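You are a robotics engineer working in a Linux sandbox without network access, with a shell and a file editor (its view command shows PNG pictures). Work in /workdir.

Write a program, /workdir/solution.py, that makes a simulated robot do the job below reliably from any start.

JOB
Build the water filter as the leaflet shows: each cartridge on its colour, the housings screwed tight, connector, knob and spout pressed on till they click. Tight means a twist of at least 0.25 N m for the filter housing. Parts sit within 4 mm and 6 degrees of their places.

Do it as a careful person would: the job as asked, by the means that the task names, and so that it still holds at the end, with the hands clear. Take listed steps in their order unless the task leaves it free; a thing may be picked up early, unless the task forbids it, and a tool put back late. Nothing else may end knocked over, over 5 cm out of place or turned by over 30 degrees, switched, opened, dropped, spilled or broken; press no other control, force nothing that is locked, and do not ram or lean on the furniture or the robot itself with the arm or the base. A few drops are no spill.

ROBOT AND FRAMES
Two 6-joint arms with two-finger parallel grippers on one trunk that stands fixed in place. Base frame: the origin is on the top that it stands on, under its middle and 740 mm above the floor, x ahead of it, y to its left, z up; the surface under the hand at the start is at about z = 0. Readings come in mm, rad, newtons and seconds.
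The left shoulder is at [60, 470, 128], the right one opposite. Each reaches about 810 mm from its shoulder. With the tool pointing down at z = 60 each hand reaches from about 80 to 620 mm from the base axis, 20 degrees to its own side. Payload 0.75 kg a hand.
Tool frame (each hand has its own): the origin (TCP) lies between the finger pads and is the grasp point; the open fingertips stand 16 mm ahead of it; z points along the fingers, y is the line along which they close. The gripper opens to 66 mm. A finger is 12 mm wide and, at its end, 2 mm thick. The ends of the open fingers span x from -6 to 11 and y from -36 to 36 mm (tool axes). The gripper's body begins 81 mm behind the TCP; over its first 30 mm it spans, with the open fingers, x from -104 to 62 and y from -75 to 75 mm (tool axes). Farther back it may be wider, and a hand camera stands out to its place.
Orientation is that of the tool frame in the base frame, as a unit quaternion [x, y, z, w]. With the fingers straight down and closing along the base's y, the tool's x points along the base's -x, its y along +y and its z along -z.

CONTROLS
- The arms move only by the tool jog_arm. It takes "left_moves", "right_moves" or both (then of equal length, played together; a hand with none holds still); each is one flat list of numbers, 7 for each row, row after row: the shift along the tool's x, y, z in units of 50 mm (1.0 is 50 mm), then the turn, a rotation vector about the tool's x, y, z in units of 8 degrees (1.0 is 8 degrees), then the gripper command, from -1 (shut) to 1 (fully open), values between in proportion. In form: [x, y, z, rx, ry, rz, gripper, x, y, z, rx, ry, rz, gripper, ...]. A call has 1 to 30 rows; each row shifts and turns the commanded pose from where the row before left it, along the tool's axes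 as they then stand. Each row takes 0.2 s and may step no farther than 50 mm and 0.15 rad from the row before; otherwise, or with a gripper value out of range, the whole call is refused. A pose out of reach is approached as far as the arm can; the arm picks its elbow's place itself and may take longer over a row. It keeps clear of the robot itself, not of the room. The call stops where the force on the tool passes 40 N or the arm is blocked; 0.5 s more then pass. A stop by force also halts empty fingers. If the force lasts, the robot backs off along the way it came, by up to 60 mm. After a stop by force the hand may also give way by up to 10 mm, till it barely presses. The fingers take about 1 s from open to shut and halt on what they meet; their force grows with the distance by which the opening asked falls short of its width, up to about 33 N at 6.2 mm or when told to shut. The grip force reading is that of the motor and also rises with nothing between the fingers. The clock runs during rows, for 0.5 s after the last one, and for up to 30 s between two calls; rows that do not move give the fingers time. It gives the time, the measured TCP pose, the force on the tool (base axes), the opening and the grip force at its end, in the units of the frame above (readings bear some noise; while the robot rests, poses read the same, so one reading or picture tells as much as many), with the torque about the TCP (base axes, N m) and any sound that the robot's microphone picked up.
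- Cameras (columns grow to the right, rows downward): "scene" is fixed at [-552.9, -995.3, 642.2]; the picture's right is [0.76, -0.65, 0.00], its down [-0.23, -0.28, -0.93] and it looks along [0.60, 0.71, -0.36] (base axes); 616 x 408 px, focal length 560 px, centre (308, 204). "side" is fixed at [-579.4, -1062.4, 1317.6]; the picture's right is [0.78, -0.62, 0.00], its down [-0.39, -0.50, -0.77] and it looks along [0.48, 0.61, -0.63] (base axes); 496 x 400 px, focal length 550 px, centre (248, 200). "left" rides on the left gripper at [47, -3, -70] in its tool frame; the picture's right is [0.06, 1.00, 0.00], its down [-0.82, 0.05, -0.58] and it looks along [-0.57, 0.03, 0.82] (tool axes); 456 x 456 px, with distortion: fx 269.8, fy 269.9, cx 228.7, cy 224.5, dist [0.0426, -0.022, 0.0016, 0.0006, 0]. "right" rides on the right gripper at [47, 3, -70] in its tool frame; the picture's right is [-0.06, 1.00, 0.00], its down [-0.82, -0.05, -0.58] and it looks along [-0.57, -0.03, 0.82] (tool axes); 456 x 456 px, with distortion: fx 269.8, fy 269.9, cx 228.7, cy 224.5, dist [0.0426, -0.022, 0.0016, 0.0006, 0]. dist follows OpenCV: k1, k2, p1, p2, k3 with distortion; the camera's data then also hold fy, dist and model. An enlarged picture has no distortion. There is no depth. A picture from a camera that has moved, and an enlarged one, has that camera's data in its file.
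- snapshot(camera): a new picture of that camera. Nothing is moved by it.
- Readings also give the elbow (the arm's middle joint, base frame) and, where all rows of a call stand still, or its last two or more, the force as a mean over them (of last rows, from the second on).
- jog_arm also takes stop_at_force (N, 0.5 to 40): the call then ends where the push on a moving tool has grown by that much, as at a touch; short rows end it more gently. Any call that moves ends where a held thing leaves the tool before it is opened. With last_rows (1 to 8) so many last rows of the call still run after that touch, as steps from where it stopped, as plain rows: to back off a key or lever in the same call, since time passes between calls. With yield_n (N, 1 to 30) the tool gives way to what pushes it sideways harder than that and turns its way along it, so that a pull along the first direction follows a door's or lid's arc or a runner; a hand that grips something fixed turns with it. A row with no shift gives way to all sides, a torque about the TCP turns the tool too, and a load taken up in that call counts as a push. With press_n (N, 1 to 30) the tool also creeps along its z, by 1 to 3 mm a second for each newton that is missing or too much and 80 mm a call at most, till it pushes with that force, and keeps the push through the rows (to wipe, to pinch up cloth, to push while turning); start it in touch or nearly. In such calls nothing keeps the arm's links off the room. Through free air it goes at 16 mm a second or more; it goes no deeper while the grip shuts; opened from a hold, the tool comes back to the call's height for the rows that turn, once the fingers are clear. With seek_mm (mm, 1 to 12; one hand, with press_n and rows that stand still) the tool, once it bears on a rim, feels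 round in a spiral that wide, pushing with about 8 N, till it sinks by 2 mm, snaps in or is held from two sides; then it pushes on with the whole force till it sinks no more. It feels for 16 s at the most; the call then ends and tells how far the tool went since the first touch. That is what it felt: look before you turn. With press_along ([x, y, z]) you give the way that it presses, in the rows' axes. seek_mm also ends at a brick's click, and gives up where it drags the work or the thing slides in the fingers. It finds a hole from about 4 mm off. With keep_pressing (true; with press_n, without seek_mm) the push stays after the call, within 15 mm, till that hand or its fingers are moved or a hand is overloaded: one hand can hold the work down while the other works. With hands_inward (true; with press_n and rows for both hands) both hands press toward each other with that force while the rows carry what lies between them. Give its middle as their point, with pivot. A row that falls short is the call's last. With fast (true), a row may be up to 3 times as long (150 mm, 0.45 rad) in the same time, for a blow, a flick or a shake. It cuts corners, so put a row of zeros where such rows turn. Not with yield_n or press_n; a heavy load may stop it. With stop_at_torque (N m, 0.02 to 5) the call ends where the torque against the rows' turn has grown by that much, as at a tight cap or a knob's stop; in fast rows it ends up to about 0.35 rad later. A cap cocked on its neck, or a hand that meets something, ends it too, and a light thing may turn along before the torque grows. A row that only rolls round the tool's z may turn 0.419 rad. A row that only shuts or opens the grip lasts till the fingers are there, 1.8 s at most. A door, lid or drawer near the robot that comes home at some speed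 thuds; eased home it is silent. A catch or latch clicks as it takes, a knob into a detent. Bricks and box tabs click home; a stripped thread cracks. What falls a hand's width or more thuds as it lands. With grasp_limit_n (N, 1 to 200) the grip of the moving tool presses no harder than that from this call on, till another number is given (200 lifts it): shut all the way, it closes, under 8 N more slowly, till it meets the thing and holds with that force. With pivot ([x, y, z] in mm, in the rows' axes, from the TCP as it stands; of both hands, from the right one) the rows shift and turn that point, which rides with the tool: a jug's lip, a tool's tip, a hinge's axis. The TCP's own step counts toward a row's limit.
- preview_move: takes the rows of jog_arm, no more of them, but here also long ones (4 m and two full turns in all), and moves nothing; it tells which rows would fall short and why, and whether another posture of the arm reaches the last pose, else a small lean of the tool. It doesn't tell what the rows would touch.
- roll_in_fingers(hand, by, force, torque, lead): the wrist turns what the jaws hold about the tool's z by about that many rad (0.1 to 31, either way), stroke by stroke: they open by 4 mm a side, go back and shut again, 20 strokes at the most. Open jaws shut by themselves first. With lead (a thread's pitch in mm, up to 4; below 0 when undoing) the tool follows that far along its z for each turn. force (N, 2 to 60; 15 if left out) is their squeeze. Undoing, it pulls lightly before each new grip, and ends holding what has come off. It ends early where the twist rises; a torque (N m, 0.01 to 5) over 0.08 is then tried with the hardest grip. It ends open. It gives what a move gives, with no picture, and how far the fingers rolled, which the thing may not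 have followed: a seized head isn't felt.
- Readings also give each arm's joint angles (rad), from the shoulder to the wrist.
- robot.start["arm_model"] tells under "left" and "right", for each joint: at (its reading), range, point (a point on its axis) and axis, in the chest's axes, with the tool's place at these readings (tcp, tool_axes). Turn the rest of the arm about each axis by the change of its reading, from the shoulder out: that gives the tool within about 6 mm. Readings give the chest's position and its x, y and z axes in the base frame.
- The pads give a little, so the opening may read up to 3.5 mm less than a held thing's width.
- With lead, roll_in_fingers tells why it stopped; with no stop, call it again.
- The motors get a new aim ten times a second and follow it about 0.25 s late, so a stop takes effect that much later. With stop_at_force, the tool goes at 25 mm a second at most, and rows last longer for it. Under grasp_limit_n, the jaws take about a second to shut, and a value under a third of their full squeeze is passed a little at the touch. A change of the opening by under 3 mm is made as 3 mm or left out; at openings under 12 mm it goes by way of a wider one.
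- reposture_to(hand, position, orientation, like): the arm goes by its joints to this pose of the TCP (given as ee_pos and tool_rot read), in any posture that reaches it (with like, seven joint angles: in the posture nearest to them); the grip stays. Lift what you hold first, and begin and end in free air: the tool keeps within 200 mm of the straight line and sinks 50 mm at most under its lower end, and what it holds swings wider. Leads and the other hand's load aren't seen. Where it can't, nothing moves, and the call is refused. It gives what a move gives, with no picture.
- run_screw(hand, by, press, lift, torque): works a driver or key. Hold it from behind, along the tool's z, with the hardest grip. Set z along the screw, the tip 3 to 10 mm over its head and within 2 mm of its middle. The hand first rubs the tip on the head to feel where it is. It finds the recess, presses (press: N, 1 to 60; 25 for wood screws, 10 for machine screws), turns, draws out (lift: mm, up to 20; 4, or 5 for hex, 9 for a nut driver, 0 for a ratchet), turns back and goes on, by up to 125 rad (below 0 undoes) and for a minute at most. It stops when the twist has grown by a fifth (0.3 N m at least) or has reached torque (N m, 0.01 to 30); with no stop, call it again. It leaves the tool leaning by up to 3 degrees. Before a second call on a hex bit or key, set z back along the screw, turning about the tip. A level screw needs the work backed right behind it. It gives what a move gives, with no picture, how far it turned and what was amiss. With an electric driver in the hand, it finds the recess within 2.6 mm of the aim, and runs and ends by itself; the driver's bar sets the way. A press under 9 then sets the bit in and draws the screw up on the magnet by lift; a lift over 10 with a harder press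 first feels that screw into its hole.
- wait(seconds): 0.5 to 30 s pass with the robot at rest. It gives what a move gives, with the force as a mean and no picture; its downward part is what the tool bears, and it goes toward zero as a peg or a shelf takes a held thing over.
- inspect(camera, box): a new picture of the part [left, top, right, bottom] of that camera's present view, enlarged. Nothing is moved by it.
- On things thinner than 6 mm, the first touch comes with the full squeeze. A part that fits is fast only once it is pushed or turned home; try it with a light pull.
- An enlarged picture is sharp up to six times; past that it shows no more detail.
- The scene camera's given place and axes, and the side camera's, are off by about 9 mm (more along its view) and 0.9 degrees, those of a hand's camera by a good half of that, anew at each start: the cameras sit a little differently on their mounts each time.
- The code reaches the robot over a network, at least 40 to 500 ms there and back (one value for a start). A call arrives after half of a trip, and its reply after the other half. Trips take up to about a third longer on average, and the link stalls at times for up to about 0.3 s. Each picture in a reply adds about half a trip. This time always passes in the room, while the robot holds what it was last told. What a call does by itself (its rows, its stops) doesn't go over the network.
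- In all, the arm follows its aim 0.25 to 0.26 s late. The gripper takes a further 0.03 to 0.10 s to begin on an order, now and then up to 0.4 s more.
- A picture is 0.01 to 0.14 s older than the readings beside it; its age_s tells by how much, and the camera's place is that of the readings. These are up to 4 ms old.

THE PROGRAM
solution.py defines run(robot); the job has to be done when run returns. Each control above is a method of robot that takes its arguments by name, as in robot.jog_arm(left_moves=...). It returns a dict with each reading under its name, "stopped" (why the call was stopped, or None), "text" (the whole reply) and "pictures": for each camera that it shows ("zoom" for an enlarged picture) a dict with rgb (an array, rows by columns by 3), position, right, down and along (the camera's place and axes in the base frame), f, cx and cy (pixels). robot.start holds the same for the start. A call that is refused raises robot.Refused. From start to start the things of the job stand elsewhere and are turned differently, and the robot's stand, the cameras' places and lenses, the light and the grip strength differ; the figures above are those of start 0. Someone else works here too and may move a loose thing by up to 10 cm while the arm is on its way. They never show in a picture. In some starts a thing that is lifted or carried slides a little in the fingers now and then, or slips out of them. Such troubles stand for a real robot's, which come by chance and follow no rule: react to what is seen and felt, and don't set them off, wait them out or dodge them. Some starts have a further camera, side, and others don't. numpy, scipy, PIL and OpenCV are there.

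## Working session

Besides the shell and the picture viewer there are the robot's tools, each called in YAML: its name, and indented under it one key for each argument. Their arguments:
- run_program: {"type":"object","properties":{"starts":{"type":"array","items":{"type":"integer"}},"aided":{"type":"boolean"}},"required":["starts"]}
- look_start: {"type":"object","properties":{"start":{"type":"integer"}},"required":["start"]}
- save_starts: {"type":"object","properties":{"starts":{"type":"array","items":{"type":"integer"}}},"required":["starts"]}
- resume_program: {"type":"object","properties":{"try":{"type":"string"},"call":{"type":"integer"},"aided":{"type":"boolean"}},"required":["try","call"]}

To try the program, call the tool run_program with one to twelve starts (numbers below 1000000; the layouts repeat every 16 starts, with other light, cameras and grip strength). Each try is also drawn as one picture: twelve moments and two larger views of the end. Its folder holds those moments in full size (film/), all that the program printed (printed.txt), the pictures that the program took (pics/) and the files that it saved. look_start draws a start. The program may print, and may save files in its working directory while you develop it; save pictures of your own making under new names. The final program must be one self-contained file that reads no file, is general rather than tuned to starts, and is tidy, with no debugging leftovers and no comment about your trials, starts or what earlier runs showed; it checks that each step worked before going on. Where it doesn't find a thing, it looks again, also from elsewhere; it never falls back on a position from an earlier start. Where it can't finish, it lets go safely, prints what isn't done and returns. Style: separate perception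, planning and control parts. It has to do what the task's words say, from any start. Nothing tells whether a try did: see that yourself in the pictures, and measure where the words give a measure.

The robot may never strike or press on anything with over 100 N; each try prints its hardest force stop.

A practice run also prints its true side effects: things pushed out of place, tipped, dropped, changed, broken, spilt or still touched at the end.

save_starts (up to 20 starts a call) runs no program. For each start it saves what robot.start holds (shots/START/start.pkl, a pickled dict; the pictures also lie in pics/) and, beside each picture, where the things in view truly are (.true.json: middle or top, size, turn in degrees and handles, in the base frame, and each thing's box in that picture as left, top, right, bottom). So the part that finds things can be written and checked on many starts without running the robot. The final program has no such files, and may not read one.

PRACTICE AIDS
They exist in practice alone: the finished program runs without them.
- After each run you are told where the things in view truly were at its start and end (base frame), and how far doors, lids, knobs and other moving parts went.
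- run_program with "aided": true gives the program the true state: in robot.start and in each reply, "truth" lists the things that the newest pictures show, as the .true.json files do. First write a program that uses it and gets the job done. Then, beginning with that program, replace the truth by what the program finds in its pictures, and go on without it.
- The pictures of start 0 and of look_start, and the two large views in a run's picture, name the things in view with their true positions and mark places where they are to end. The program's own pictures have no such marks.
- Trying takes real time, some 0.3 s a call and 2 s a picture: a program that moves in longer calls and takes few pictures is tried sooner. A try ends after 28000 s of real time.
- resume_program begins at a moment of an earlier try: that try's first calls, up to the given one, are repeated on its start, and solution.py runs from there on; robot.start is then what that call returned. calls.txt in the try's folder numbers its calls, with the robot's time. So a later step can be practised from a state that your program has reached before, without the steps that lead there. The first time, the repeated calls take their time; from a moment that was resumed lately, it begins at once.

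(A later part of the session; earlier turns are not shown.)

```bash
cd /workdir; sed -n 885,1000p runs/047_start55/trace.txt | cut -c1-220
```

```text
      918 adv34.5 left16.8 off1.7 tw0.2 push-1(3) lag5.2 lat3 w37.3
      919 adv16.8 left1.1 off0.2 tw0.2 push-1(3) lag6.3 lat3 w37.3
!  plan hose connector at [ 110. -125.] L slope 75 cost 1.1   
  > pick 919
  > approach 919
   track #93 True 0.88/0.69/81 0.49/0.58/89 0.14/0.56/104 0.21/0.45/110 0.26/0.40/99 0.16/0.43/102 0.18/0.55/109 d[-1.   2.4  0.1] r[ 0.1 -0.1  0. ] at [ 108.9 -122.6   23.7] TRUE [ 108. -122.   25.] y-30 t0 z[0.0, 50.0]
      924 adv16.0 left65.1 off0.3 tw0.2 push-12(2) lag-3.2 lat3 w37.0
      925 adv14.9 left50.6 off0.5 tw0.0 push-0(2) lag-2.8 lat3 w37.0
      926 adv6.9 left42.5 off1.5 tw0.3 push0(2) lag-3.9 lat1 w37.0
      927 adv2.5 left36.2 off2.7 tw0.8 push0(2) lag-7.8 lat12 w37.0
      928 adv0.0 left36.0 off0.6 tw0.1 push0(2) lag-8.0 lat5 w37.0
   track #94 True 0.96/0.66/145 0.52/0.55/156 d[-0.   0.6  0.1] r[0. 0. 0.] at [ 108.9 -122.    23.8] TRUE [ 108. -122.   25.] y-30 t0 z[0.0, 50.0]
      930 adv7.0 left29.4 off0.3 tw0.2 push1(3) lag-7.4 lat8 w37.0
      931 adv7.0 left22.8 off0.5 tw0.2 push-0(2) lag-7.0 lat7 w37.0
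      932 adv7.0 left15.7 off1.5 tw0.3 push1(3) lag-7.1 lat11 w37.0
      933 adv7.0 left8.2 off1.1 tw0.4 push0(2) lag-7.5 lat11 w37.0
      934 adv4.5 left4.2 off0.9 tw0.1 push0(3) lag-7.0 lat11 w37.0
      935 adv2.3 left3.4 off1.7 tw0.0 push-1(2) lag-5.5 lat6 w37.0
      936 adv1.9 left2.9 off3.4 tw0.5 push-0(2) lag-4.2 lat0 w37.0
      937 adv1.6 left0.1 off1.5 tw0.4 push-1(2) lag-5.3 lat1 w37.0
      938 adv0.0 left-2.8 off2.0 tw0.2 push-2(1) lag-8.3 lat6 w37.0
      939 adv0.0 left-3.1 off2.6 tw0.3 push-1(2) lag-8.5 lat11 w37.0
      940 adv0.0 left-2.7 off0.7 tw0.3 push1(4) lag-8.1 lat12 w37.0
      942 adv7.0 left41.5 off0.7 tw0.5 push-12(2) lag13.1 lat10 w17.5
      943 adv9.8 left35.7 off0.7 tw0.8 push-13(1) lag17.0 lat7 w17.5
      944 adv14.4 left33.8 off2.4 tw1.3 push-10(4) lag29.5 lat1 w17.5
      945 adv16.0 left16.5 off1.3 tw0.6 push-12(2) lag28.2 lat6 w17.5
      946 adv16.5 left-0.3 off1.2 tw0.3 push1(4) lag27.9 lat0 w17.5
!   picked w17.5 grip 31.3
  > insert 946
  > hover 946
   track_base #95 True 0.77/0.67/133 0.79/0.67/129 d[-0.1  0.3 -0.1] r[0.  0.3 0.1] at [277.4  71.4  28.7] TRUE [275.  73.  29.] y-91 t0 z[0.0, 58.0]
   track_load #95 True 0.73/0.00/68 d[-0.1 -0.6  0. ] r[-0.1 -0.4  0. ] at [281.  240.1 143.4] TRUE [279. 241. 144.] y-17 t0 z[119.0, 169.0]
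      949 adv14.0 left70.6 off0.3 tw0.5 push-11(3) lag0.5 lat1 w17.5
      950 adv14.0 left56.6 off0.4 tw0.4 push-0(2) lag0.6 lat2 w17.5
      951 adv14.0 left43.0 off0.7 tw0.5 push1(4) lag0.9 lat2 w17.5
      952 adv10.5 left31.0 off1.2 tw0.4 push-1(1) lag-0.6 lat1 w17.5
      953 adv3.9 left28.3 off1.0 tw0.4 push0(3) lag0.6 lat1 w17.5
      954 adv2.4 left25.4 off0.8 tw0.4 push0(3) lag0.1 lat1 w17.5
      955 adv1.5 left23.7 off0.4 tw0.4 push0(4) lag-0.1 lat1 w17.5
   track_base #96 True 0.80/0.80/69 d[-0.3 -0.2  0.4] r[-0.1  0.  -0. ] at [277.1  71.2  29.1] TRUE [275.  73.  29.] y-91 t0 z[0.0, 58.0]
   track_load #96 True 0.68/0.00/115 d[-0.4 -0.  -0.2] r[-0.1 -0.8  0. ] at [282.6 238.6  83.3] TRUE [280. 239.  83.] y-18 t0 z[58.0, 108.0]
  > enter 956
      957 adv2.5 left21.2 off0.7 tw0.5 push-1(2) lag-0.3 lat0 w17.5
      958 adv2.3 left19.4 off0.7 tw0.4 push0(3) lag0.2 lat1 w17.5
      959 adv1.5 left17.7 off0.9 tw0.4 push-0(3) lag-0.1 lat1 w17.5
      960 adv0.0 left17.5 off0.6 tw0.4 push-0(3) lag-0.3 lat2 w17.5
      961 adv2.0 left15.7 off0.5 tw0.5 push0(3) lag-0.1 lat2 w17.5
      962 adv2.0 left14.0 off0.5 tw0.5 push1(4) lag0.3 lat1 w17.5
      963 adv1.7 left13.3 off0.7 tw0.5 push8(11) lag1.3 lat3 w17.5
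      964 adv2.5 left13.3 off0.6 tw0.6 push15(18) lag3.7 lat6 w17.5
!   enter False left 13.3 push 15 call 964
      965 adv7.0 left19.0 off1.9 tw0.2 push-13(1) lag3.5 lat4 w17.5
      966 adv7.0 left16.4 off4.0 tw1.1 push-10(4) lag7.9 lat3 w17.5
      967 adv8.9 left9.7 off1.3 tw0.8 push-9(5) lag10.1 lat1 w17.5
      968 adv9.7 left0.9 off0.7 tw0.5 push0(5) lag11.0 lat1 w17.5
      969 adv3.9 left31.6 off1.5 tw0.4 push-5(-1) lag-6.6 lat2 w17.5
      970 adv4.2 left31.3 off4.2 tw0.9 push-2(1) lag-2.7 lat3 w17.5
      971 adv4.0 left28.2 off1.7 tw0.7 push0(3) lag-1.8 lat2 w17.5
      972 adv2.3 left27.2 off0.8 tw0.5 push-2(2) lag-0.5 lat2 w17.5
      973 adv1.8 left25.0 off1.1 tw0.3 push-1(2) lag-1.0 lat2 w17.5
      974 adv1.5 left23.3 off0.4 tw0.3 push-1(2) lag-1.2 lat1 w17.5
   track_base #97 True 0.80/0.77/66 d[0.1 0.  0.2] r[-0.1  0.   0.1] at [277.2  71.2  29.3] TRUE [275.  73.  29.] y-91 t0 z[0.0, 58.0]
   track_load #97 True 0.66/0.00/118 0.77/0.00/118 0.40/0.00/122 0.78/0.00/119 0.42/0.00/97 0.77/0.00/118 0.50/0.00/85 d[-0.1  0.1  0.8] r[-0.1  0.9  0. ] at [281.9 238.4  81.9] TRUE [279. 240.  83.] y-17 t1 z[58.0, 108.
  > enter 975
      976 adv2.5 left20.4 off0.4 tw0.3 push0(3) lag-0.8 lat1 w17.5
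      977 adv1.9 left19.2 off0.5 tw0.4 push0(3) lag-0.1 lat1 w17.5
      978 adv1.5 left17.5 off0.9 tw0.4 push0(3) lag-0.3 lat1 w17.5
      979 adv0.0 left16.9 off0.4 tw0.4 push0(3) lag-1.0 lat1 w17.5
      980 adv2.0 left15.7 off0.5 tw0.4 push-0(3) lag-0.1 lat2 w17.5
      981 adv2.0 left14.4 off0.3 tw0.4 push4(7) lag0.6 lat1 w17.5
      982 adv2.5 left14.3 off0.3 tw0.3 push12(15) lag3.0 lat3 w17.5
      983 adv2.5 left14.0 off1.4 tw0.5 push16(19) lag5.1 lat6 w17.5
!   enter False left 14.0 push 16 call 983
      984 adv7.0 left18.5 off1.4 tw0.2 push-15(-1) lag2.3 lat1 w17.5
      985 adv7.0 left17.7 off4.8 tw1.3 push-11(3) lag8.6 lat1 w17.5
      986 adv7.3 left12.7 off3.3 tw0.7 push-9(5) lag10.8 lat1 w17.5
      987 adv11.3 left0.7 off0.3 tw0.4 push-0(5) lag10.1 lat0 w17.5
      988 adv4.0 left32.1 off2.9 tw0.4 push-3(0) lag-5.3 lat1 w17.5
      989 adv4.5 left30.1 off3.6 tw0.8 push-2(1) lag-2.8 lat5 w17.5
      990 adv3.4 left26.9 off0.7 tw0.6 push-0(2) lag-2.6 lat3 w17.5
      991 adv1.6 left26.2 off0.5 tw0.3 push-1(1) lag-1.8 lat2 w17.5
      992 adv1.5 left25.1 off0.8 tw0.1 push-0(2) lag-1.4 lat1 w17.5
      993 adv1.5 left23.9 off0.4 tw0.3 push0(3) lag-1.1 lat1 w17.5
   track_base #98 True 0.83/0.77/72 d[0.1 0.1 0.2] r[-0.1  0.  -0. ] at [277.4  71.4  29.5] TRUE [275.  73.  29.] y-91 t0 z[0.0, 58.0]
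   track_load #98 True 0.68/0.00/118 0.80/0.00/118 0.33/0.00/110 0.79/0.00/118 0.43/0.00/110 0.79/0.00/118 0.41/0.00/83 d[ 1.1 -0.1 -0.4] r[ 0.2  3.2 -0.1] at [283.3 236.9  83.3] TRUE [281. 238.  84.] y-17 t3 z[59.0, 110
  > enter 994
      995 adv2.5 left16.9 off0.5 tw1.9 push-2(0) lag-5.6 lat7 w17.5
      996 adv2.0 left14.9 off0.9 tw0.5 push-2(0) lag-5.6 lat7 w17.5
      997 adv2.0 left14.5 off0.4 tw0.4 push-2(1) lag-4.0 lat5 w17.5
      998 adv2.0 left13.2 off0.1 tw0.3 push0(1) lag-3.4 lat5 w17.5
      999 adv1.5 left12.8 off0.3 tw0.4 push2(3) lag-2.3 lat4 w17.5
      1000 adv1.5 left13.0 off1.1 tw0.5 push3(4) lag-0.6 lat1 w17.5
      1001 adv1.5 left12.7 off1.2 tw0.5 push8(9) lag0.6 lat1 w17.5
      1002 adv2.5 left12.3 off2.2 tw0.9 push14(15) lag2.7 lat4 w17.5
      1003 adv2.5 left12.1 off2.9 tw1.4 push16(17) lag5.0 lat4 w17.5
!   enter False left 12.1 push 16 call 1003
      1004 adv7.0 left19.0 off1.4 tw0.4 push-15(-1) lag1.1 lat4 w17.5
      1005 adv7.7 left17.5 off5.8 tw1.4 push-11(3) lag7.3 lat2 w17.5
      1006 adv8.9 left12.0 off3.6 tw0.9 push-9(5) lag10.8 lat0 w17.5
      1007 adv12.0 left-0.2 off2.2 tw0.6 push-8(6) lag10.6 lat1 w17.5
      1008 adv4.5 left33.3 off2.1 tw0.3 push0(1) lag-5.0 lat1 w17.5
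      1009 adv5.1 left30.8 off3.2 tw1.0 push1(2) lag-2.3 lat4 w17.5
      1010 adv3.7 left29.7 off2.4 tw0.9 push1(2) lag0.3 lat1 w17.5
      1011 adv3.1 left25.8 off0.6 tw0.3 push1(2) lag-0.4 lat1 w17.5
      1012 adv1.5 left24.9 off0.7 tw0.2 push2(3) lag0.2 lat1 w17.5
      1013 adv1.5 left23.3 off0.7 tw0.3 push2(3) lag0.0 lat1 w17.5
   track_base #99 True 0.76/0.80/73 d[-0.3 -0.1  0.3] r[-0.1  0.  -0. ] at [277.1  71.3  29.8] TRUE [275.  73.  29.] y-91 t0 z[0.0, 58.0]
   track_load #99 True 0.80/0.00/124 0.82/0.00/125 0.26/0.00/119 0.82/0.00/125 0.50/0.00/112 0.77/0.00/125 0.42/0.00/98 d[0.2 0.1 0.1] r[-0.2  1.7  0.1] at [281.  240.1  82.6] TRUE [278. 242.  84.] y-16 t2 z[59.0, 110.0]
  > enter 1014
      1015 adv2.5 left20.1 off1.3 tw0.9 push1(3) lag-0.6 lat2 w17.5
      1016 adv1.7 left17.9 off0.9 tw0.5 push0(3) lag-1.1 lat2 w17.5
      1017 adv1.5 left16.5 off0.6 tw0.4 push0(3) lag-1.0 lat1 w17.5
      1018 adv2.0 left15.5 off0.6 tw0.4 push1(3) lag0.1 lat1 w17.5
      1019 adv2.0 left14.0 off0.8 tw0.2 push4(7) lag0.5 lat2 w17.5
      1020 adv2.5 left13.4 off1.2 tw0.1 push9(11) lag2.4 lat3 w17.5
```

```bash
cd /workdir; grep -a -n "track" runs/047_start55/trace.txt | sed -n '/#9[0-9]\|#1[01][0-9]/p' | cut -c1-240
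```

```text
846:   track #90 True 0.82/0.66/85 0.41/0.64/92 0.82/0.66/86 0.20/0.27/97 0.19/0.29/113 0.28/0.05/96 0.45/0.62/92 d[-0.6  0.1 -0.4] r[ 0.   0.1 -0.5] at [ 373.8 -205.2    9.2] TRUE [ 372. -202.   10.] y150 t90 z[0.0, 19.0]
853:   track #91 True 0.77/0.64/135 0.36/0.60/165 d[-0.5  0.4  0.5] r[-0.1 -0.1  0.4] at [ 373.3 -205.     9.7] TRUE [ 372. -202.   10.] y150 t90 z[0.0, 19.0]
869:   track_load #92 True 0.87/0.00/49 d[-0.1 -0.2 -0.1] r[ 0.1 -0.2  0.1] at [ 109.2 -129.2   68.3] TRUE [ 108. -128.   70.] y-29 t1 z[45.0, 95.0]
890:   track #93 True 0.88/0.69/81 0.49/0.58/89 0.14/0.56/104 0.21/0.45/110 0.26/0.40/99 0.16/0.43/102 0.18/0.55/109 d[-1.   2.4  0.1] r[ 0.1 -0.1  0. ] at [ 108.9 -122.6   23.7] TRUE [ 108. -122.   25.] y-30 t0 z[0.0, 50.0]
896:   track #94 True 0.96/0.66/145 0.52/0.55/156 d[-0.   0.6  0.1] r[0. 0. 0.] at [ 108.9 -122.    23.8] TRUE [ 108. -122.   25.] y-30 t0 z[0.0, 50.0]
916:   track_base #95 True 0.77/0.67/133 0.79/0.67/129 d[-0.1  0.3 -0.1] r[0.  0.3 0.1] at [277.4  71.4  28.7] TRUE [275.  73.  29.] y-91 t0 z[0.0, 58.0]
917:   track_load #95 True 0.73/0.00/68 d[-0.1 -0.6  0. ] r[-0.1 -0.4  0. ] at [281.  240.1 143.4] TRUE [279. 241. 144.] y-17 t0 z[119.0, 169.0]
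925:   track_base #96 True 0.80/0.80/69 d[-0.3 -0.2  0.4] r[-0.1  0.  -0. ] at [277.1  71.2  29.1] TRUE [275.  73.  29.] y-91 t0 z[0.0, 58.0]
926:   track_load #96 True 0.68/0.00/115 d[-0.4 -0.  -0.2] r[-0.1 -0.8  0. ] at [282.6 238.6  83.3] TRUE [280. 239.  83.] y-18 t0 z[58.0, 108.0]
947:   track_base #97 True 0.80/0.77/66 d[0.1 0.  0.2] r[-0.1  0.   0.1] at [277.2  71.2  29.3] TRUE [275.  73.  29.] y-91 t0 z[0.0, 58.0]
948:   track_load #97 True 0.66/0.00/118 0.77/0.00/118 0.40/0.00/122 0.78/0.00/119 0.42/0.00/97 0.77/0.00/118 0.50/0.00/85 d[-0.1  0.1  0.8] r[-0.1  0.9  0. ] at [281.9 238.4  81.9] TRUE [279. 240.  83.] y-17 t1 z[58.0, 108.0]
969:   track_base #98 True 0.83/0.77/72 d[0.1 0.1 0.2] r[-0.1  0.  -0. ] at [277.4  71.4  29.5] TRUE [275.  73.  29.] y-91 t0 z[0.0, 58.0]
970:   track_load #98 True 0.68/0.00/118 0.80/0.00/118 0.33/0.00/110 0.79/0.00/118 0.43/0.00/110 0.79/0.00/118 0.41/0.00/83 d[ 1.1 -0.1 -0.4] r[ 0.2  3.2 -0.1] at [283.3 236.9  83.3] TRUE [281. 238.  84.] y-17 t3 z[59.0, 110.0]
992:   track_base #99 True 0.76/0.80/73 d[-0.3 -0.1  0.3] r[-0.1  0.  -0. ] at [277.1  71.3  29.8] TRUE [275.  73.  29.] y-91 t0 z[0.0, 58.0]
993:   track_load #99 True 0.80/0.00/124 0.82/0.00/125 0.26/0.00/119 0.82/0.00/125 0.50/0.00/112 0.77/0.00/125 0.42/0.00/98 d[0.2 0.1 0.1] r[-0.2  1.7  0.1] at [281.  240.1  82.6] TRUE [278. 242.  84.] y-16 t2 z[59.0, 110.0]
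1013:   track_base #100 True 0.80/0.80/78 d[ 0.3 -0.2  0.3] r[-0.1 -0.1 -0. ] at [277.3  71.2  30.1] TRUE [275.  73.  29.] y-91 t0 z[0.0, 58.0]
1014:   track_load #100 True 0.70/0.00/124 0.74/0.00/125 0.27/0.00/109 0.73/0.00/127 0.67/0.00/124 0.76/0.00/125 0.31/0.00/89 d[0.3 0.  0.1] r[ 0.   1.6 -0. ] at [282.7 239.2  82.7] TRUE [280. 241.  85.] y-16 t3 z[59.0, 110.0]
1046:!    track_base #101 False 0.18/0.62/79 d[0. 0. 0.] r[0. 0. 0.] at [277.3  71.2  30.1] TRUE [273.  75.  29.] y-90 t0 z[0.0, 58.0]
1047:   track_load #101 True 0.39/0.00/122 0.72/0.00/115 0.33/0.00/127 0.76/0.00/112 0.74/0.00/111 0.72/0.00/115 0.39/0.00/96 d[-2.7  0.2 -2.5] r[-0.8 -9.9  0.2] at [279.8 240.4  85.8] TRUE [277. 242.  87.] y-10 t11 z[60.0, 114.0]
1070:!    track_base #102 False 0.15/0.65/80 d[0. 0. 0.] r[0. 0. 0.] at [277.3  71.2  30.1] TRUE [273.  75.  29.] y-90 t0 z[0.0, 58.0]
1071:   track_load #102 True 0.54/0.00/115 0.69/0.00/114 0.24/0.00/104 0.69/0.00/114 0.40/0.00/90 0.70/0.00/115 0.37/0.00/80 d[ 0.9 -0.4 -1.5] r[ 1.   1.1 -0.1] at [283.7 236.8  84.3] TRUE [282. 238.  85.] y-10 t2 z[59.0, 110.0]
1095:   track_load #103 True 0.83/0.00/72 0.82/0.00/72 0.29/0.00/73 0.80/0.00/72 0.74/0.00/66 0.78/0.00/73 0.42/0.00/52 d[ 0.1 -0.   0. ] r[-0.1  0.3  0. ] at [ 109.6 -123.4   64.1] TRUE [ 109. -124.   65.] y-39 t2 z[40.0, 90.0]
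1118:   track #104 True 0.76/0.76/62 0.58/0.69/78 0.75/0.76/62 d[ 1.  -1.8  0.1] r[-0.1 -0.1  0. ] at [ 111.  -126.8   23.8] TRUE [ 110. -126.   25.] y-39 t0 z[0.0, 50.0]
1126:   track #105 True 0.78/0.80/115 0.52/0.75/137 d[-0.  -0.4  0.1] r[-0.   0.1 -0. ] at [ 111.  -127.2   23.9] TRUE [ 110. -126.   25.] y-39 t0 z[0.0, 50.0]
1142:   track_base #106 True 0.76/0.73/75 0.72/0.73/72 d[-2.1  1.9 -1.5] r[0.7 0.5 0.9] at [275.4  72.7  28.6] TRUE [273.  75.  29.] y-90 t0 z[0.0, 58.0]
1143:   track_load #106 True 0.66/0.00/51 d[-0.1 -0.6 -0. ] r[-0.1 -0.8 -0. ] at [281.  238.7 144.3] TRUE [277. 241. 142.] y39 t0 z[117.0, 168.0]
1151:   track_base #107 True 0.56/0.56/90 d[-0.1  0.4  0.8] r[-0.2 -0.3 -0.1] at [275.1  73.3  29.4] TRUE [273.  75.  29.] y-90 t0 z[0.0, 58.0]
1152:   track_load #107 True 0.78/0.00/91 d[-0.  -0.2 -0. ] r[ 0.  -0.4  0. ] at [277.8 237.9  83.3] TRUE [274. 240.  82.] y39 t0 z[57.0, 107.0]
1178:   track_base #108 True 0.68/0.63/90 d[-1.2 -0.1  0.7] r[-0.2 -0.1 -0. ] at [273.9  73.3  30.2] TRUE [272.  75.  29.] y-90 t0 z[0.0, 58.0]
1179:   track_load #108 True 0.45/0.00/92 0.47/0.00/93 0.46/0.00/96 0.49/0.00/99 0.42/0.00/85 0.63/0.00/104 0.17/0.00/89 d[ 6.4 -1.   2.2] r[ 1.5 12.1  0.2] at [278.7 238.3  83.3] TRUE [274. 242.  83.] y40 t9 z[56.0, 109.0]
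1202:   track_base #109 True 0.65/0.66/103 d[ 0.2 -0.   0.2] r[-0.1 -0.1  0. ] at [274.1  73.3  30.4] TRUE [272.  75.  29.] y-90 t0 z[0.0, 58.0]
1203:   track_load #109 True 0.23/0.00/100 0.28/0.00/104 0.26/0.00/106 0.46/0.00/107 0.77/0.00/90 0.26/0.00/133 0.26/0.00/105 d[-8.   0.8 -1.3] r[ -1.  -13.3  -0.2] at [273.  244.1  84.5] TRUE [270. 245.  86.] y40 t13 z[59.0, 113.0]
1223:   track_base #110 True 0.65/0.59/89 d[ 0.4 -0.3 -0. ] r[-0.  -0.1  0.1] at [274.4  73.1  30.3] TRUE [272.  75.  29.] y-90 t0 z[0.0, 58.0]
1224:   track_load #110 True 0.78/0.00/84 0.78/0.00/86 0.33/0.00/94 0.79/0.00/86 0.22/0.00/111 0.39/0.00/100 0.30/0.00/83 d[-1.5  0.1 -0.8] r[-0.2 -3.8 -0.1] at [277.2 238.6  85.1] TRUE [274. 240.  86.] y40 t4 z[60.0, 111.0]
1264:!    track_base #111 False 0.08/0.44/98 d[0. 0. 0.] r[0. 0. 0.] at [274.4  73.1  30.3] TRUE [268.  77.  29.] y-89 t0 z[0.0, 58.0]
1265:   track_load #111 True 0.44/0.00/84 0.43/0.00/90 0.43/0.00/92 0.41/0.00/92 0.23/0.00/107 0.45/0.00/85 0.22/0.00/89 d[ 2.   0.1 -2.7] r[ 1.1 10.1  0.5] at [272.8 242.4  85.4] TRUE [270. 244.  89.] y40 t9 z[63.0, 116.0]
1289:!    track_base #112 False 0.08/0.46/94 d[0. 0. 0.] r[0. 0. 0.] at [274.4  73.1  30.3] TRUE [268.  77.  29.] y-89 t0 z[0.0, 58.0]
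1290:   track_load #112 True 0.71/0.00/85 0.72/0.00/86 0.27/0.00/84 0.71/0.00/89 0.36/0.00/93 0.28/0.00/113 0.23/0.00/110 d[-0.5 -0.1 -0.2] r[-0.4 -1.9 -0.1] at [276.9 240.7  84.6] TRUE [274. 242.  89.] y40 t4 z[63.0, 114.0]
1311:!    track_base #113 False 0.07/0.47/99 d[0. 0. 0.] r[0. 0. 0.] at [274.4  73.1  30.3] TRUE [268.  77.  29.] y-89 t0 z[0.0, 58.0]
1312:   track_load #113 True 0.70/0.00/85 0.70/0.00/87 0.28/0.00/80 0.70/0.00/86 0.43/0.00/97 0.30/0.00/108 0.24/0.00/92 d[-0.2  0.1 -0.1] r[-0.2 -0.4 -0. ] at [274.7 243.4  84.7] TRUE [272. 244.  88.] y40 t2 z[63.0, 114.0]
1360:   track_load #114 True 0.72/0.00/52 0.78/0.00/50 0.80/0.00/50 0.75/0.00/51 0.39/0.00/59 0.81/0.00/51 0.41/0.00/60 d[-0.4 -0.4 -0.2] r[-0.2 -0.  -0.1] at [433.  447.   65.6] TRUE [428. 450.  70.] y-78 t2 z[45.0, 96.0]
1381:   track #115 True 0.65/0.79/69 0.52/0.74/90 0.17/0.43/109 0.15/0.20/103 0.08/0.32/114 0.11/0.15/113 0.14/0.42/110 d[-0.6  0.8  0.4] r[-0.1  0.   0. ] at [439.5 445.9  24. ] TRUE [435. 449.  25.] y-78 t0 z[0.0, 50.0]
1388:   track #116 True 0.74/0.82/125 0.35/0.73/166 d[-0.7 -0.1  0.5] r[-0.1  0.1 -0. ] at [438.8 445.8  24.5] TRUE [435. 449.  25.] y-78 t0 z[0.0, 50.0]
1404:!    track_base #117 False 0.41/0.66/88 0.26/0.49/70 d[0. 0. 0.] r[0. 0. 0.] at [274.4  73.1  30.3] TRUE [262.  82.  29.] y-87 t0 z[0.0, 58.0]
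1405:   track_load #117 True 0.79/0.00/59 d[-0.2 -0.5 -0. ] r[-0.1  0.3  0. ] at [276.1 240.4 138.8] TRUE [273. 242. 140.] y-169 t1 z[115.0, 165.0]
```

```bash
cd /workdir/dev; cat common.py | head -60; python3 replay.py 047_start55 95 96 97 106 107 110
```

```text
import pickle,json,glob,time,os,sys
for f in sorted(glob.glob('/workdir/src/*.py')): exec(compile(open(f).read(),f,'exec'))
np.set_printoptions(precision=2,suppress=True,linewidth=200)
def grid(ims,n,name='/tmp/m.png'):
    ims=list(ims); ims+=[0*ims[0]]*(-len(ims)%n)
    cv2.imwrite(name,np.vstack([np.hstack(ims[i:i+n]) for i in range(0,len(ims),n)])[...,::-1])
def draw(view,solids,M,others=(),scale=1,im=None,mask=False):
    if im is None:
        im=view.rgb.copy()
        if mask: im[~view.clear]=im[~view.clear]//2+np.uint8([0,0,90])
        im=cv2.resize(im,None,fx=scale,fy=scale,interpolation=cv2.INTER_CUBIC)
    E=expected_edges(view,placed(solids,M),list(others))
    if E is not None:
        s=max(1,view.focal[0]/350); off,w=match_edges(view,E,1.5*s)
        for u,r,c in zip(E.pixels,off/s,w):
            cv2.circle(im,tuple(np.int32(((u+.5)*scale-.5)*16)),12,(0,255,0) if abs(r)<1 and c>.3 else (255,0,255),-1,cv2.LINE_AA,4)
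    return im
def loadpic(f):
    p=json.load(open(f[:-4]+'.json')); p['rgb']=cv2.imread(f)[...,::-1].copy(); return p
MOUNT={'left':pose(turn(np.array([-28.05,-26.47,83.67])*DEG),[47.3,-2.8,-70.4]),'right':pose(turn(np.array([-26.86,-28.56,90.25])*DEG),[47.3,2.85,-69.55])}
def load_survey(d):
    D=pickle.load(open(d+'/survey.pkl','rb')); K={}
    for side in SHOULDERS:
        K[side]=Linkage(side,D['mounts'][side]); K[side].errors=D['errors'][side]; K[side].calibrated=True
    return K,[View(p,K[side],j,o) for side,p,j,o in D['log']],D['base']
def survey_dir(s): return ([d for d in sorted(glob.glob(f'../runs/0*_start{s}')) if os.path.exists(d+'/survey.pkl')] or [None])[-1]
KINDS={k.name:k for k in [BASE,RING,BOARD,HOLDER,HOUSING,CONNECTOR,KNOB,SPOUT,LEAFLET,*CARTRIDGES.values()]}
def load_scene(s):
    S=Scene()
    for n,p in pickle.load(open(f'/tmp/scene{s}.pkl','rb')): S.things.append(Thing(KINDS[n],p))
    S.base=S.things[0]; return S
def crop(v,im,p,r,scale):
    c=(v.project(p)*scale).astype(int); c=np.clip(c,0,im.shape[0]); im=cv2.copyMakeBorder(im,r,r,r,r,cv2.BORDER_CONSTANT); return im[c[1]:c[1]+2*r,c[0]:c[0]+2*r]
[('track_base', True), ('track_load', True)]
[('track_base', True), ('track_load', True)]
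[('track_base', True), ('track_load', True)]
[('track_base', True), ('track_load', True)]
[('track_base', True), ('track_load', True)]
[('track_base', True), ('track_load', True)]
```

View /tmp/m.png

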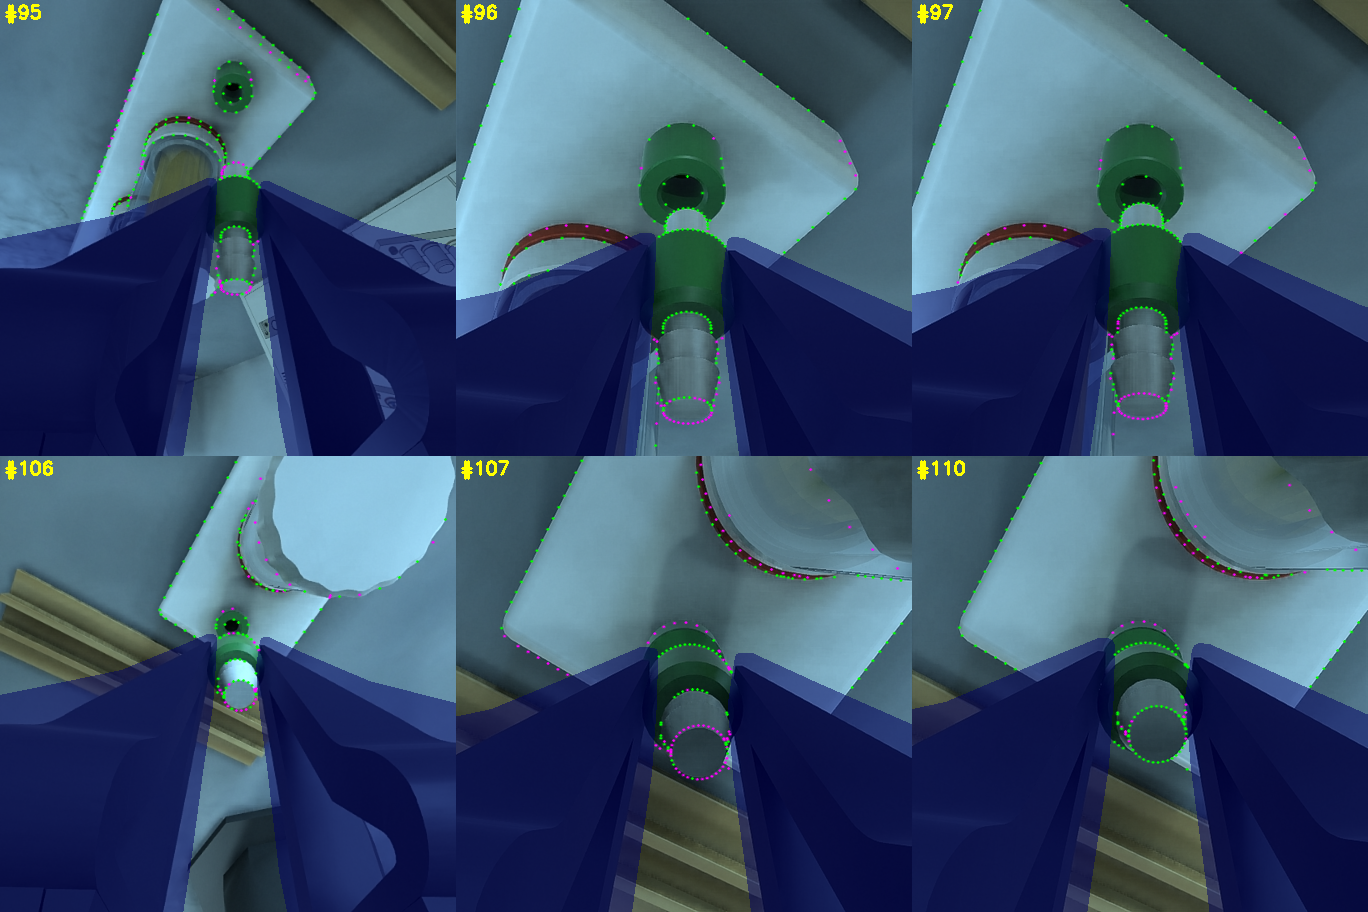

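```bash
cd /workdir; sed -n 1014,1090p runs/047_start55/trace.txt | cut -c1-200
```

```text
   track_load #100 True 0.70/0.00/124 0.74/0.00/125 0.27/0.00/109 0.73/0.00/127 0.67/0.00/124 0.76/0.00/125 0.31/0.00/89 d[0.3 0.  0.1] r[ 0.   1.6 -0. ] at [282.7 239.2  82.7] TRUE [280. 241.  85.] y
  > enter 1032
      1033 adv2.5 left20.2 off0.5 tw0.5 push-1(1) lag-1.3 lat1 w17.5
      1034 adv1.8 left18.5 off1.1 tw0.5 push-0(1) lag-1.2 lat2 w17.5
      1035 adv1.5 left17.2 off0.5 tw0.1 push0(3) lag-1.0 lat3 w17.5
      1036 adv2.0 left16.3 off0.7 tw0.1 push1(3) lag0.1 lat1 w17.5
      1037 adv2.0 left14.7 off1.1 tw0.3 push0(2) lag0.5 lat1 w17.5
      1038 adv2.0 left12.2 off0.5 tw0.2 push0(3) lag0.0 lat2 w17.5
      1039 adv1.5 left11.2 off1.0 tw0.5 push2(4) lag0.5 lat3 w17.5
      1040 adv2.5 left10.2 off0.9 tw0.7 push3(5) lag2.0 lat1 w17.5
      1041 adv2.5 left8.0 off0.9 tw0.7 push3(6) lag2.3 lat1 w17.5
      1042 adv1.5 left6.1 off0.9 tw0.7 push4(7) lag1.9 lat1 w17.5
      1043 adv2.0 left5.4 off0.9 tw0.7 push8(10) lag3.2 lat3 w17.5
      1044 adv2.0 left4.4 off1.2 tw0.8 push13(16) lag4.2 lat6 w17.5
      1045 adv2.0 left4.0 off1.7 tw0.9 push15(18) lag5.8 lat7 w17.5
      1046 adv2.0 left3.5 off2.7 tw1.2 push19(22) lag7.3 lat11 w17.5
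      1047 adv2.0 left2.9 off3.0 tw1.5 push22(25) lag8.7 lat11 w17.5
      1048 adv2.0 left2.3 off3.4 tw1.8 push24(26) lag10.1 lat10 w17.6
      1049 adv2.0 left1.8 off3.7 tw2.0 push25(28) lag11.6 lat11 w17.5
      1050 adv2.0 left1.3 off4.2 tw2.1 push34(36) lag13.1 lat14 w17.5
!   enter False left 1.3 push 34 call 1050
      1051 adv7.0 left30.3 off1.1 tw1.0 push-20(-6) lag-6.5 lat7 w17.6
      1052 adv7.3 left29.2 off2.4 tw0.5 push-11(3) lag-0.3 lat10 w17.5
      1053 adv8.2 left27.8 off6.6 tw2.0 push-6(8) lag6.5 lat8 w17.5
      1054 adv9.3 left21.6 off7.1 tw1.5 push-9(5) lag9.6 lat1 w17.5
      1055 adv14.3 left7.9 off1.9 tw0.7 push-0(5) lag10.1 lat1 w17.5
      1056 adv7.9 left-0.0 off2.1 tw0.5 push-0(5) lag10.1 lat1 w17.5
      1057 adv4.4 left33.0 off2.0 tw0.7 push-3(-1) lag-4.8 lat1 w17.5
      1058 adv4.9 left33.1 off4.2 tw1.3 push1(4) lag0.4 lat1 w17.5
      1059 adv5.0 left28.2 off1.0 tw0.5 push-0(3) lag0.5 lat1 w17.5
      1060 adv2.3 left25.6 off0.0 tw0.3 push0(4) lag0.2 lat1 w17.5
      1061 adv1.5 left23.6 off0.3 tw0.4 push-1(3) lag-0.3 lat1 w17.5
!    track_base #101 False 0.18/0.62/79 d[0. 0. 0.] r[0. 0. 0.] at [277.3  71.2  30.1] TRUE [273.  75.  29.] y-90 t0 z[0.0, 58.0]
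   track_load #101 True 0.39/0.00/122 0.72/0.00/115 0.33/0.00/127 0.76/0.00/112 0.74/0.00/111 0.72/0.00/115 0.39/0.00/96 d[-2.7  0.2 -2.5] r[-0.8 -9.9  0.2] at [279.8 240.4  85.8] TRUE [277. 242.  87.
  > enter 1062
      1063 adv2.5 left20.3 off5.3 tw4.3 push-5(-2) lag-4.5 lat4 w17.5
      1064 adv1.8 left17.6 off1.1 tw1.1 push-4(-2) lag-5.3 lat6 w17.5
      1065 adv0.0 left18.1 off0.5 tw0.4 push-5(-2) lag-4.9 lat5 w17.5
      1066 adv1.5 left16.9 off0.5 tw0.4 push0(-0) lag-4.5 lat5 w17.5
      1067 adv2.0 left15.6 off0.8 tw0.4 push1(1) lag-3.8 lat4 w17.5
      1068 adv2.0 left15.2 off2.6 tw0.4 push3(2) lag-2.2 lat1 w17.5
      1069 adv2.0 left14.4 off2.8 tw0.6 push6(5) lag-1.1 lat2 w17.5
      1070 adv2.5 left14.3 off3.8 tw0.9 push12(12) lag1.3 lat1 w17.3
      1071 adv2.5 left14.2 off4.1 tw1.3 push14(13) lag3.7 lat1 w17.3
      1072 adv2.5 left14.1 off4.5 tw1.8 push17(17) lag6.2 lat1 w17.4
!   enter False left 14.1 push 17 call 1072
      1073 adv7.0 left17.9 off2.0 tw0.3 push-19(-5) lag0.8 lat3 w17.3
      1074 adv7.0 left17.0 off7.2 tw1.5 push-11(3) lag7.0 lat4 w17.4
      1075 adv7.7 left12.5 off3.0 tw1.1 push-9(5) lag10.2 lat1 w17.4
      1076 adv11.3 left1.6 off0.8 tw0.4 push-9(5) lag10.6 lat1 w17.4
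      1077 adv3.5 left30.9 off0.7 tw0.2 push-2(-2) lag-6.6 lat1 w17.4
      1078 adv3.8 left31.4 off3.3 tw0.8 push2(2) lag-2.3 lat1 w17.4
      1079 adv4.1 left29.3 off3.7 tw0.9 push4(4) lag-0.3 lat1 w17.4
      1080 adv2.9 left26.9 off1.3 tw0.5 push4(3) lag0.2 lat1 w17.4
      1081 adv1.6 left24.9 off0.6 tw0.4 push2(3) lag-0.2 lat2 w17.4
      1082 adv1.5 left23.9 off0.2 tw0.4 push1(4) lag0.3 lat1 w17.4
!    track_base #102 False 0.15/0.65/80 d[0. 0. 0.] r[0. 0. 0.] at [277.3  71.2  30.1] TRUE [273.  75.  29.] y-90 t0 z[0.0, 58.0]
   track_load #102 True 0.54/0.00/115 0.69/0.00/114 0.24/0.00/104 0.69/0.00/114 0.40/0.00/90 0.70/0.00/115 0.37/0.00/80 d[ 0.9 -0.4 -1.5] r[ 1.   1.1 -0.1] at [283.7 236.8  84.3] TRUE [282. 238.  85.]
  > enter 1083
      1084 adv2.5 left18.0 off0.5 tw1.6 push-3(-0) lag-4.4 lat6 w17.4
      1085 adv1.5 left15.5 off1.0 tw0.6 push-3(0) lag-5.4 lat6 w17.4
      1086 adv0.0 left15.4 off0.7 tw0.2 push-3(0) lag-5.5 lat5 w17.4
      1087 adv2.0 left15.2 off0.8 tw0.1 push-1(2) lag-3.7 lat4 w17.4
      1088 adv2.0 left15.2 off1.1 tw0.5 push3(6) lag-1.6 lat4 w17.4
      1089 adv2.0 left15.3 off1.7 tw1.0 push6(9) lag0.5 lat2 w17.4
      1090 adv2.5 left15.4 off2.0 tw1.2 push10(13) lag3.0 lat2 w17.3
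      1091 adv2.5 left15.2 off2.6 tw1.7 push15(18) lag5.3 lat3 w17.3
!   enter False left 15.2 push 15 call 1091
      1092 adv7.0 left16.8 off3.0 tw0.1 push-17(-3) lag1.7 lat1 w17.5
      1093 adv7.0 left14.8 off6.1 tw1.2 push-12(2) lag6.7 lat3 w17.5
      1094 adv8.6 left8.5 off2.0 tw0.9 push-11(3) lag9.0 lat1 w17.5
      1095 adv8.5 left1.0 off0.6 tw0.6 push1(5) lag10.1 lat0 w17.5
      1096 adv7.0 left1.0 off0.4 tw0.4 push-11(3) lag10.0 lat3 w17.5
! TROUBLE hose connector: it doesn't go into its place call 1096
  > recover 1096
      1097 adv7.0 left38.8 off0.6 tw0.4 push-10(4) lag10.8 lat0 w17.5
      1098 adv12.0 left26.2 off0.5 tw0.2 push0(4) lag10.3 lat0 w17.5
```

```bash
cd /workdir; for d in runs/047_*; do echo "== $d"; awk '/STEP 10/{f=1} /STEP 11/{f=0} f' $d/trace.txt | grep -a "^!" | grep -av "STEP\|picked\|HEARD" | cut -c1-110; done
```

```text
== runs/047_start48
!  plan hose connector at [467.  64.] L slope -0 cost 20.8   STAGE [322.5  76.7   9.4] up 0
!    track #96 False 0.00/0.02/171 0.00/0.02/169 d[0. 0. 0.] r[0. 0. 0.] at [467.6  66.3   6.9] TRUE [394. 130
! TROUBLE hose connector: it can't be made out from close by call 935
!  plan hose connector at [399. 127.] L slope 40 cost 4.3 f  STAGE [335.  55.   0.] up 1
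!  plan hose connector at [335.  55.] L slope 90 cost 1.0   
!   enter True left -0.6 push 15 call 1036
== runs/047_start49
!  plan hose connector at [ 258. -320.] R slope 30 cost 4.5   
!   enter False left 13.9 push 15 call 865
!   enter True left -0.1 push 15 call 910
== runs/047_start51
!  plan hose connector at [211. -86.] L slope 30 cost 3.1 f  
!   enter True left -0.3 push 12 call 963
== runs/047_start52
!  plan hose connector at [328. -46.] R slope -0 cost 5.9 f  STAGE [380.  -45.    9.4] up 0
!  plan hose connector at [380. -21.] L slope 40 cost 1.6   
!   enter False left 11.2 push 16 call 1012
!   enter False left 11.6 push 20 call 1035
!   enter False left 13.0 push 17 call 1058
!   enter False left 13.1 push 17 call 1081
!   enter False left 0.6 push 33 call 1114
!   enter False left 11.2 push 17 call 1138
!   enter False left 12.0 push 15 call 1159
! TROUBLE hose connector: it doesn't go into its place call 1164
!  plan hose connector at [304. 431.] L slope 30 cost 1.5   
!   enter False left 11.9 push 17 call 1232
!   enter False left 11.7 push 15 call 1253
!   enter False left 13.4 push 14 call 1274
!   enter False left 13.3 push 16 call 1296
!   enter True left -0.2 push 12 call 1326
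== runs/047_start53
!  plan hose connector at [ 459. -309.] R slope 40 cost 1.6   
!   enter True left -1.8 push 15 call 984
== runs/047_start54
!  plan hose connector at [ 352. -234.] R slope -0 cost 19.6   STAGE [  97.5 -176.7    9.4] up 0
!  plan hose connector at [ 109. -156.] L slope 40 cost 1.5   
!   enter True left 0.9 push 18 call 1012
== runs/047_start55
!  plan hose connector at [ 374. -205.] R slope 40 cost 4.7 f  STAGE [ 110. -125.    0.] up 1
!  plan hose connector at [ 110. -125.] L slope 75 cost 1.1   
!   enter False left 13.3 push 15 call 964
!   enter False left 14.0 push 16 call 983
!   enter False left 12.1 push 16 call 1003
!   enter False left 13.2 push 14 call 1021
!   enter False left 1.3 push 34 call 1050
!    track_base #101 False 0.18/0.62/79 d[0. 0. 0.] r[0. 0. 0.] at [277.3  71.2  30.1] TRUE [273.  75.  29.] y
!   enter False left 14.1 push 17 call 1072
!    track_base #102 False 0.15/0.65/80 d[0. 0. 0.] r[0. 0. 0.] at [277.3  71.2  30.1] TRUE [273.  75.  29.] y
!   enter False left 15.2 push 15 call 1091
! TROUBLE hose connector: it doesn't go into its place call 1096
!  plan hose connector at [ 110. -125.] L slope 75 cost 1.3 f  
!   enter False left 6.3 push 15 call 1168
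!   enter False left 12.5 push 16 call 1188
!   enter False left 11.7 push 15 call 1208
!   enter False left -1.7 push 32 call 1242
!    track_base #111 False 0.08/0.44/98 d[0. 0. 0.] r[0. 0. 0.] at [274.4  73.1  30.3] TRUE [268.  77.  29.] y
!   enter False left 10.6 push 16 call 1267
!    track_base #112 False 0.08/0.46/94 d[0. 0. 0.] r[0. 0. 0.] at [274.4  73.1  30.3] TRUE [268.  77.  29.] y
!   enter False left 10.7 push 14 call 1287
!    track_base #113 False 0.07/0.47/99 d[0. 0. 0.] r[0. 0. 0.] at [274.4  73.1  30.3] TRUE [268.  77.  29.] y
!   enter False left -4.7 push 34 call 1327
! TROUBLE hose connector: it doesn't go into its place call 1335
!  plan hose connector at [440. 445.] L slope 90 cost 1.0   
!    track_base #117 False 0.41/0.66/88 0.26/0.49/70 d[0. 0. 0.] r[0. 0. 0.] at [274.4  73.1  30.3] TRUE [262.
!   enter False left 13.5 push 16 call 1405
!   enter False left 14.8 push 17 call 1427
!   enter True left 1.0 push 15 call 1452
== runs/047_start56
!  plan hose connector at [ 179. -202.] R slope -0 cost 7.1   STAGE [ 410.  -105.     9.4] up 0
!  plan hose connector at [410. -81.] L slope 40 cost 1.5   
!   enter True left -1.3 push 14 call 961
== runs/047_start57
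!  plan hose connector at [ 494. -269.] R slope -0 cost 5.7   STAGE [352.5 -56.7   9.4] up 0
!  plan hose connector at [364. -36.] L slope 40 cost 1.4   
!   enter True left -0.4 push 15 call 1200
== runs/047_start61
!  plan hose connector at [377. -95.] R slope -0 cost 6.3 f  STAGE [  97.5 -161.7    9.4] up 0
!  plan hose connector at [ 109. -141.] L slope 30 cost 1.7   
!   enter False left 12.5 push 16 call 1002
!   enter False left 14.1 push 16 call 1024
!   enter False left 12.1 push 17 call 1049
!   enter False left 14.1 push 14 call 1077
!   enter False left 1.3 push 32 call 1111
!   enter False left 13.6 push 17 call 1138
!   enter False left 14.0 push 16 call 1167
! TROUBLE hose connector: it doesn't go into its place call 1173
!  plan hose connector at [319. 401.] L slope 40 cost 1.5   
!   enter False left 11.8 push 14 call 1241
!   enter False left 13.2 push 15 call 1263
!   enter False left 12.8 push 14 call 1291
!   enter False left 13.4 push 15 call 1315
!   enter True left 0.2 push 15 call 1345
== runs/047_start62
!  plan hose connector at [ 407. -389.] R slope 20 cost 6.2   
! TROUBLE hose connector: the fingers met something on their way call 923
!  plan hose connector at [ 408. -390.] R slope -0 cost 8.6   STAGE [ 362.5 -206.7    9.4] up 0
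!  plan hose connector at [ 351. -186.] R slope 40 cost 1.5   
!   enter True left 0.4 push 9 call 1018
== runs/047_start63
!  plan hose connector at [ 490. -220.] R slope -0 cost 8.7   STAGE [ 206.7 -272.5    9.4] up 0
!  plan hose connector at [ 186. -261.] R slope 40 cost 1.4   
!   enter True left 0.1 push 15 call 1049
```

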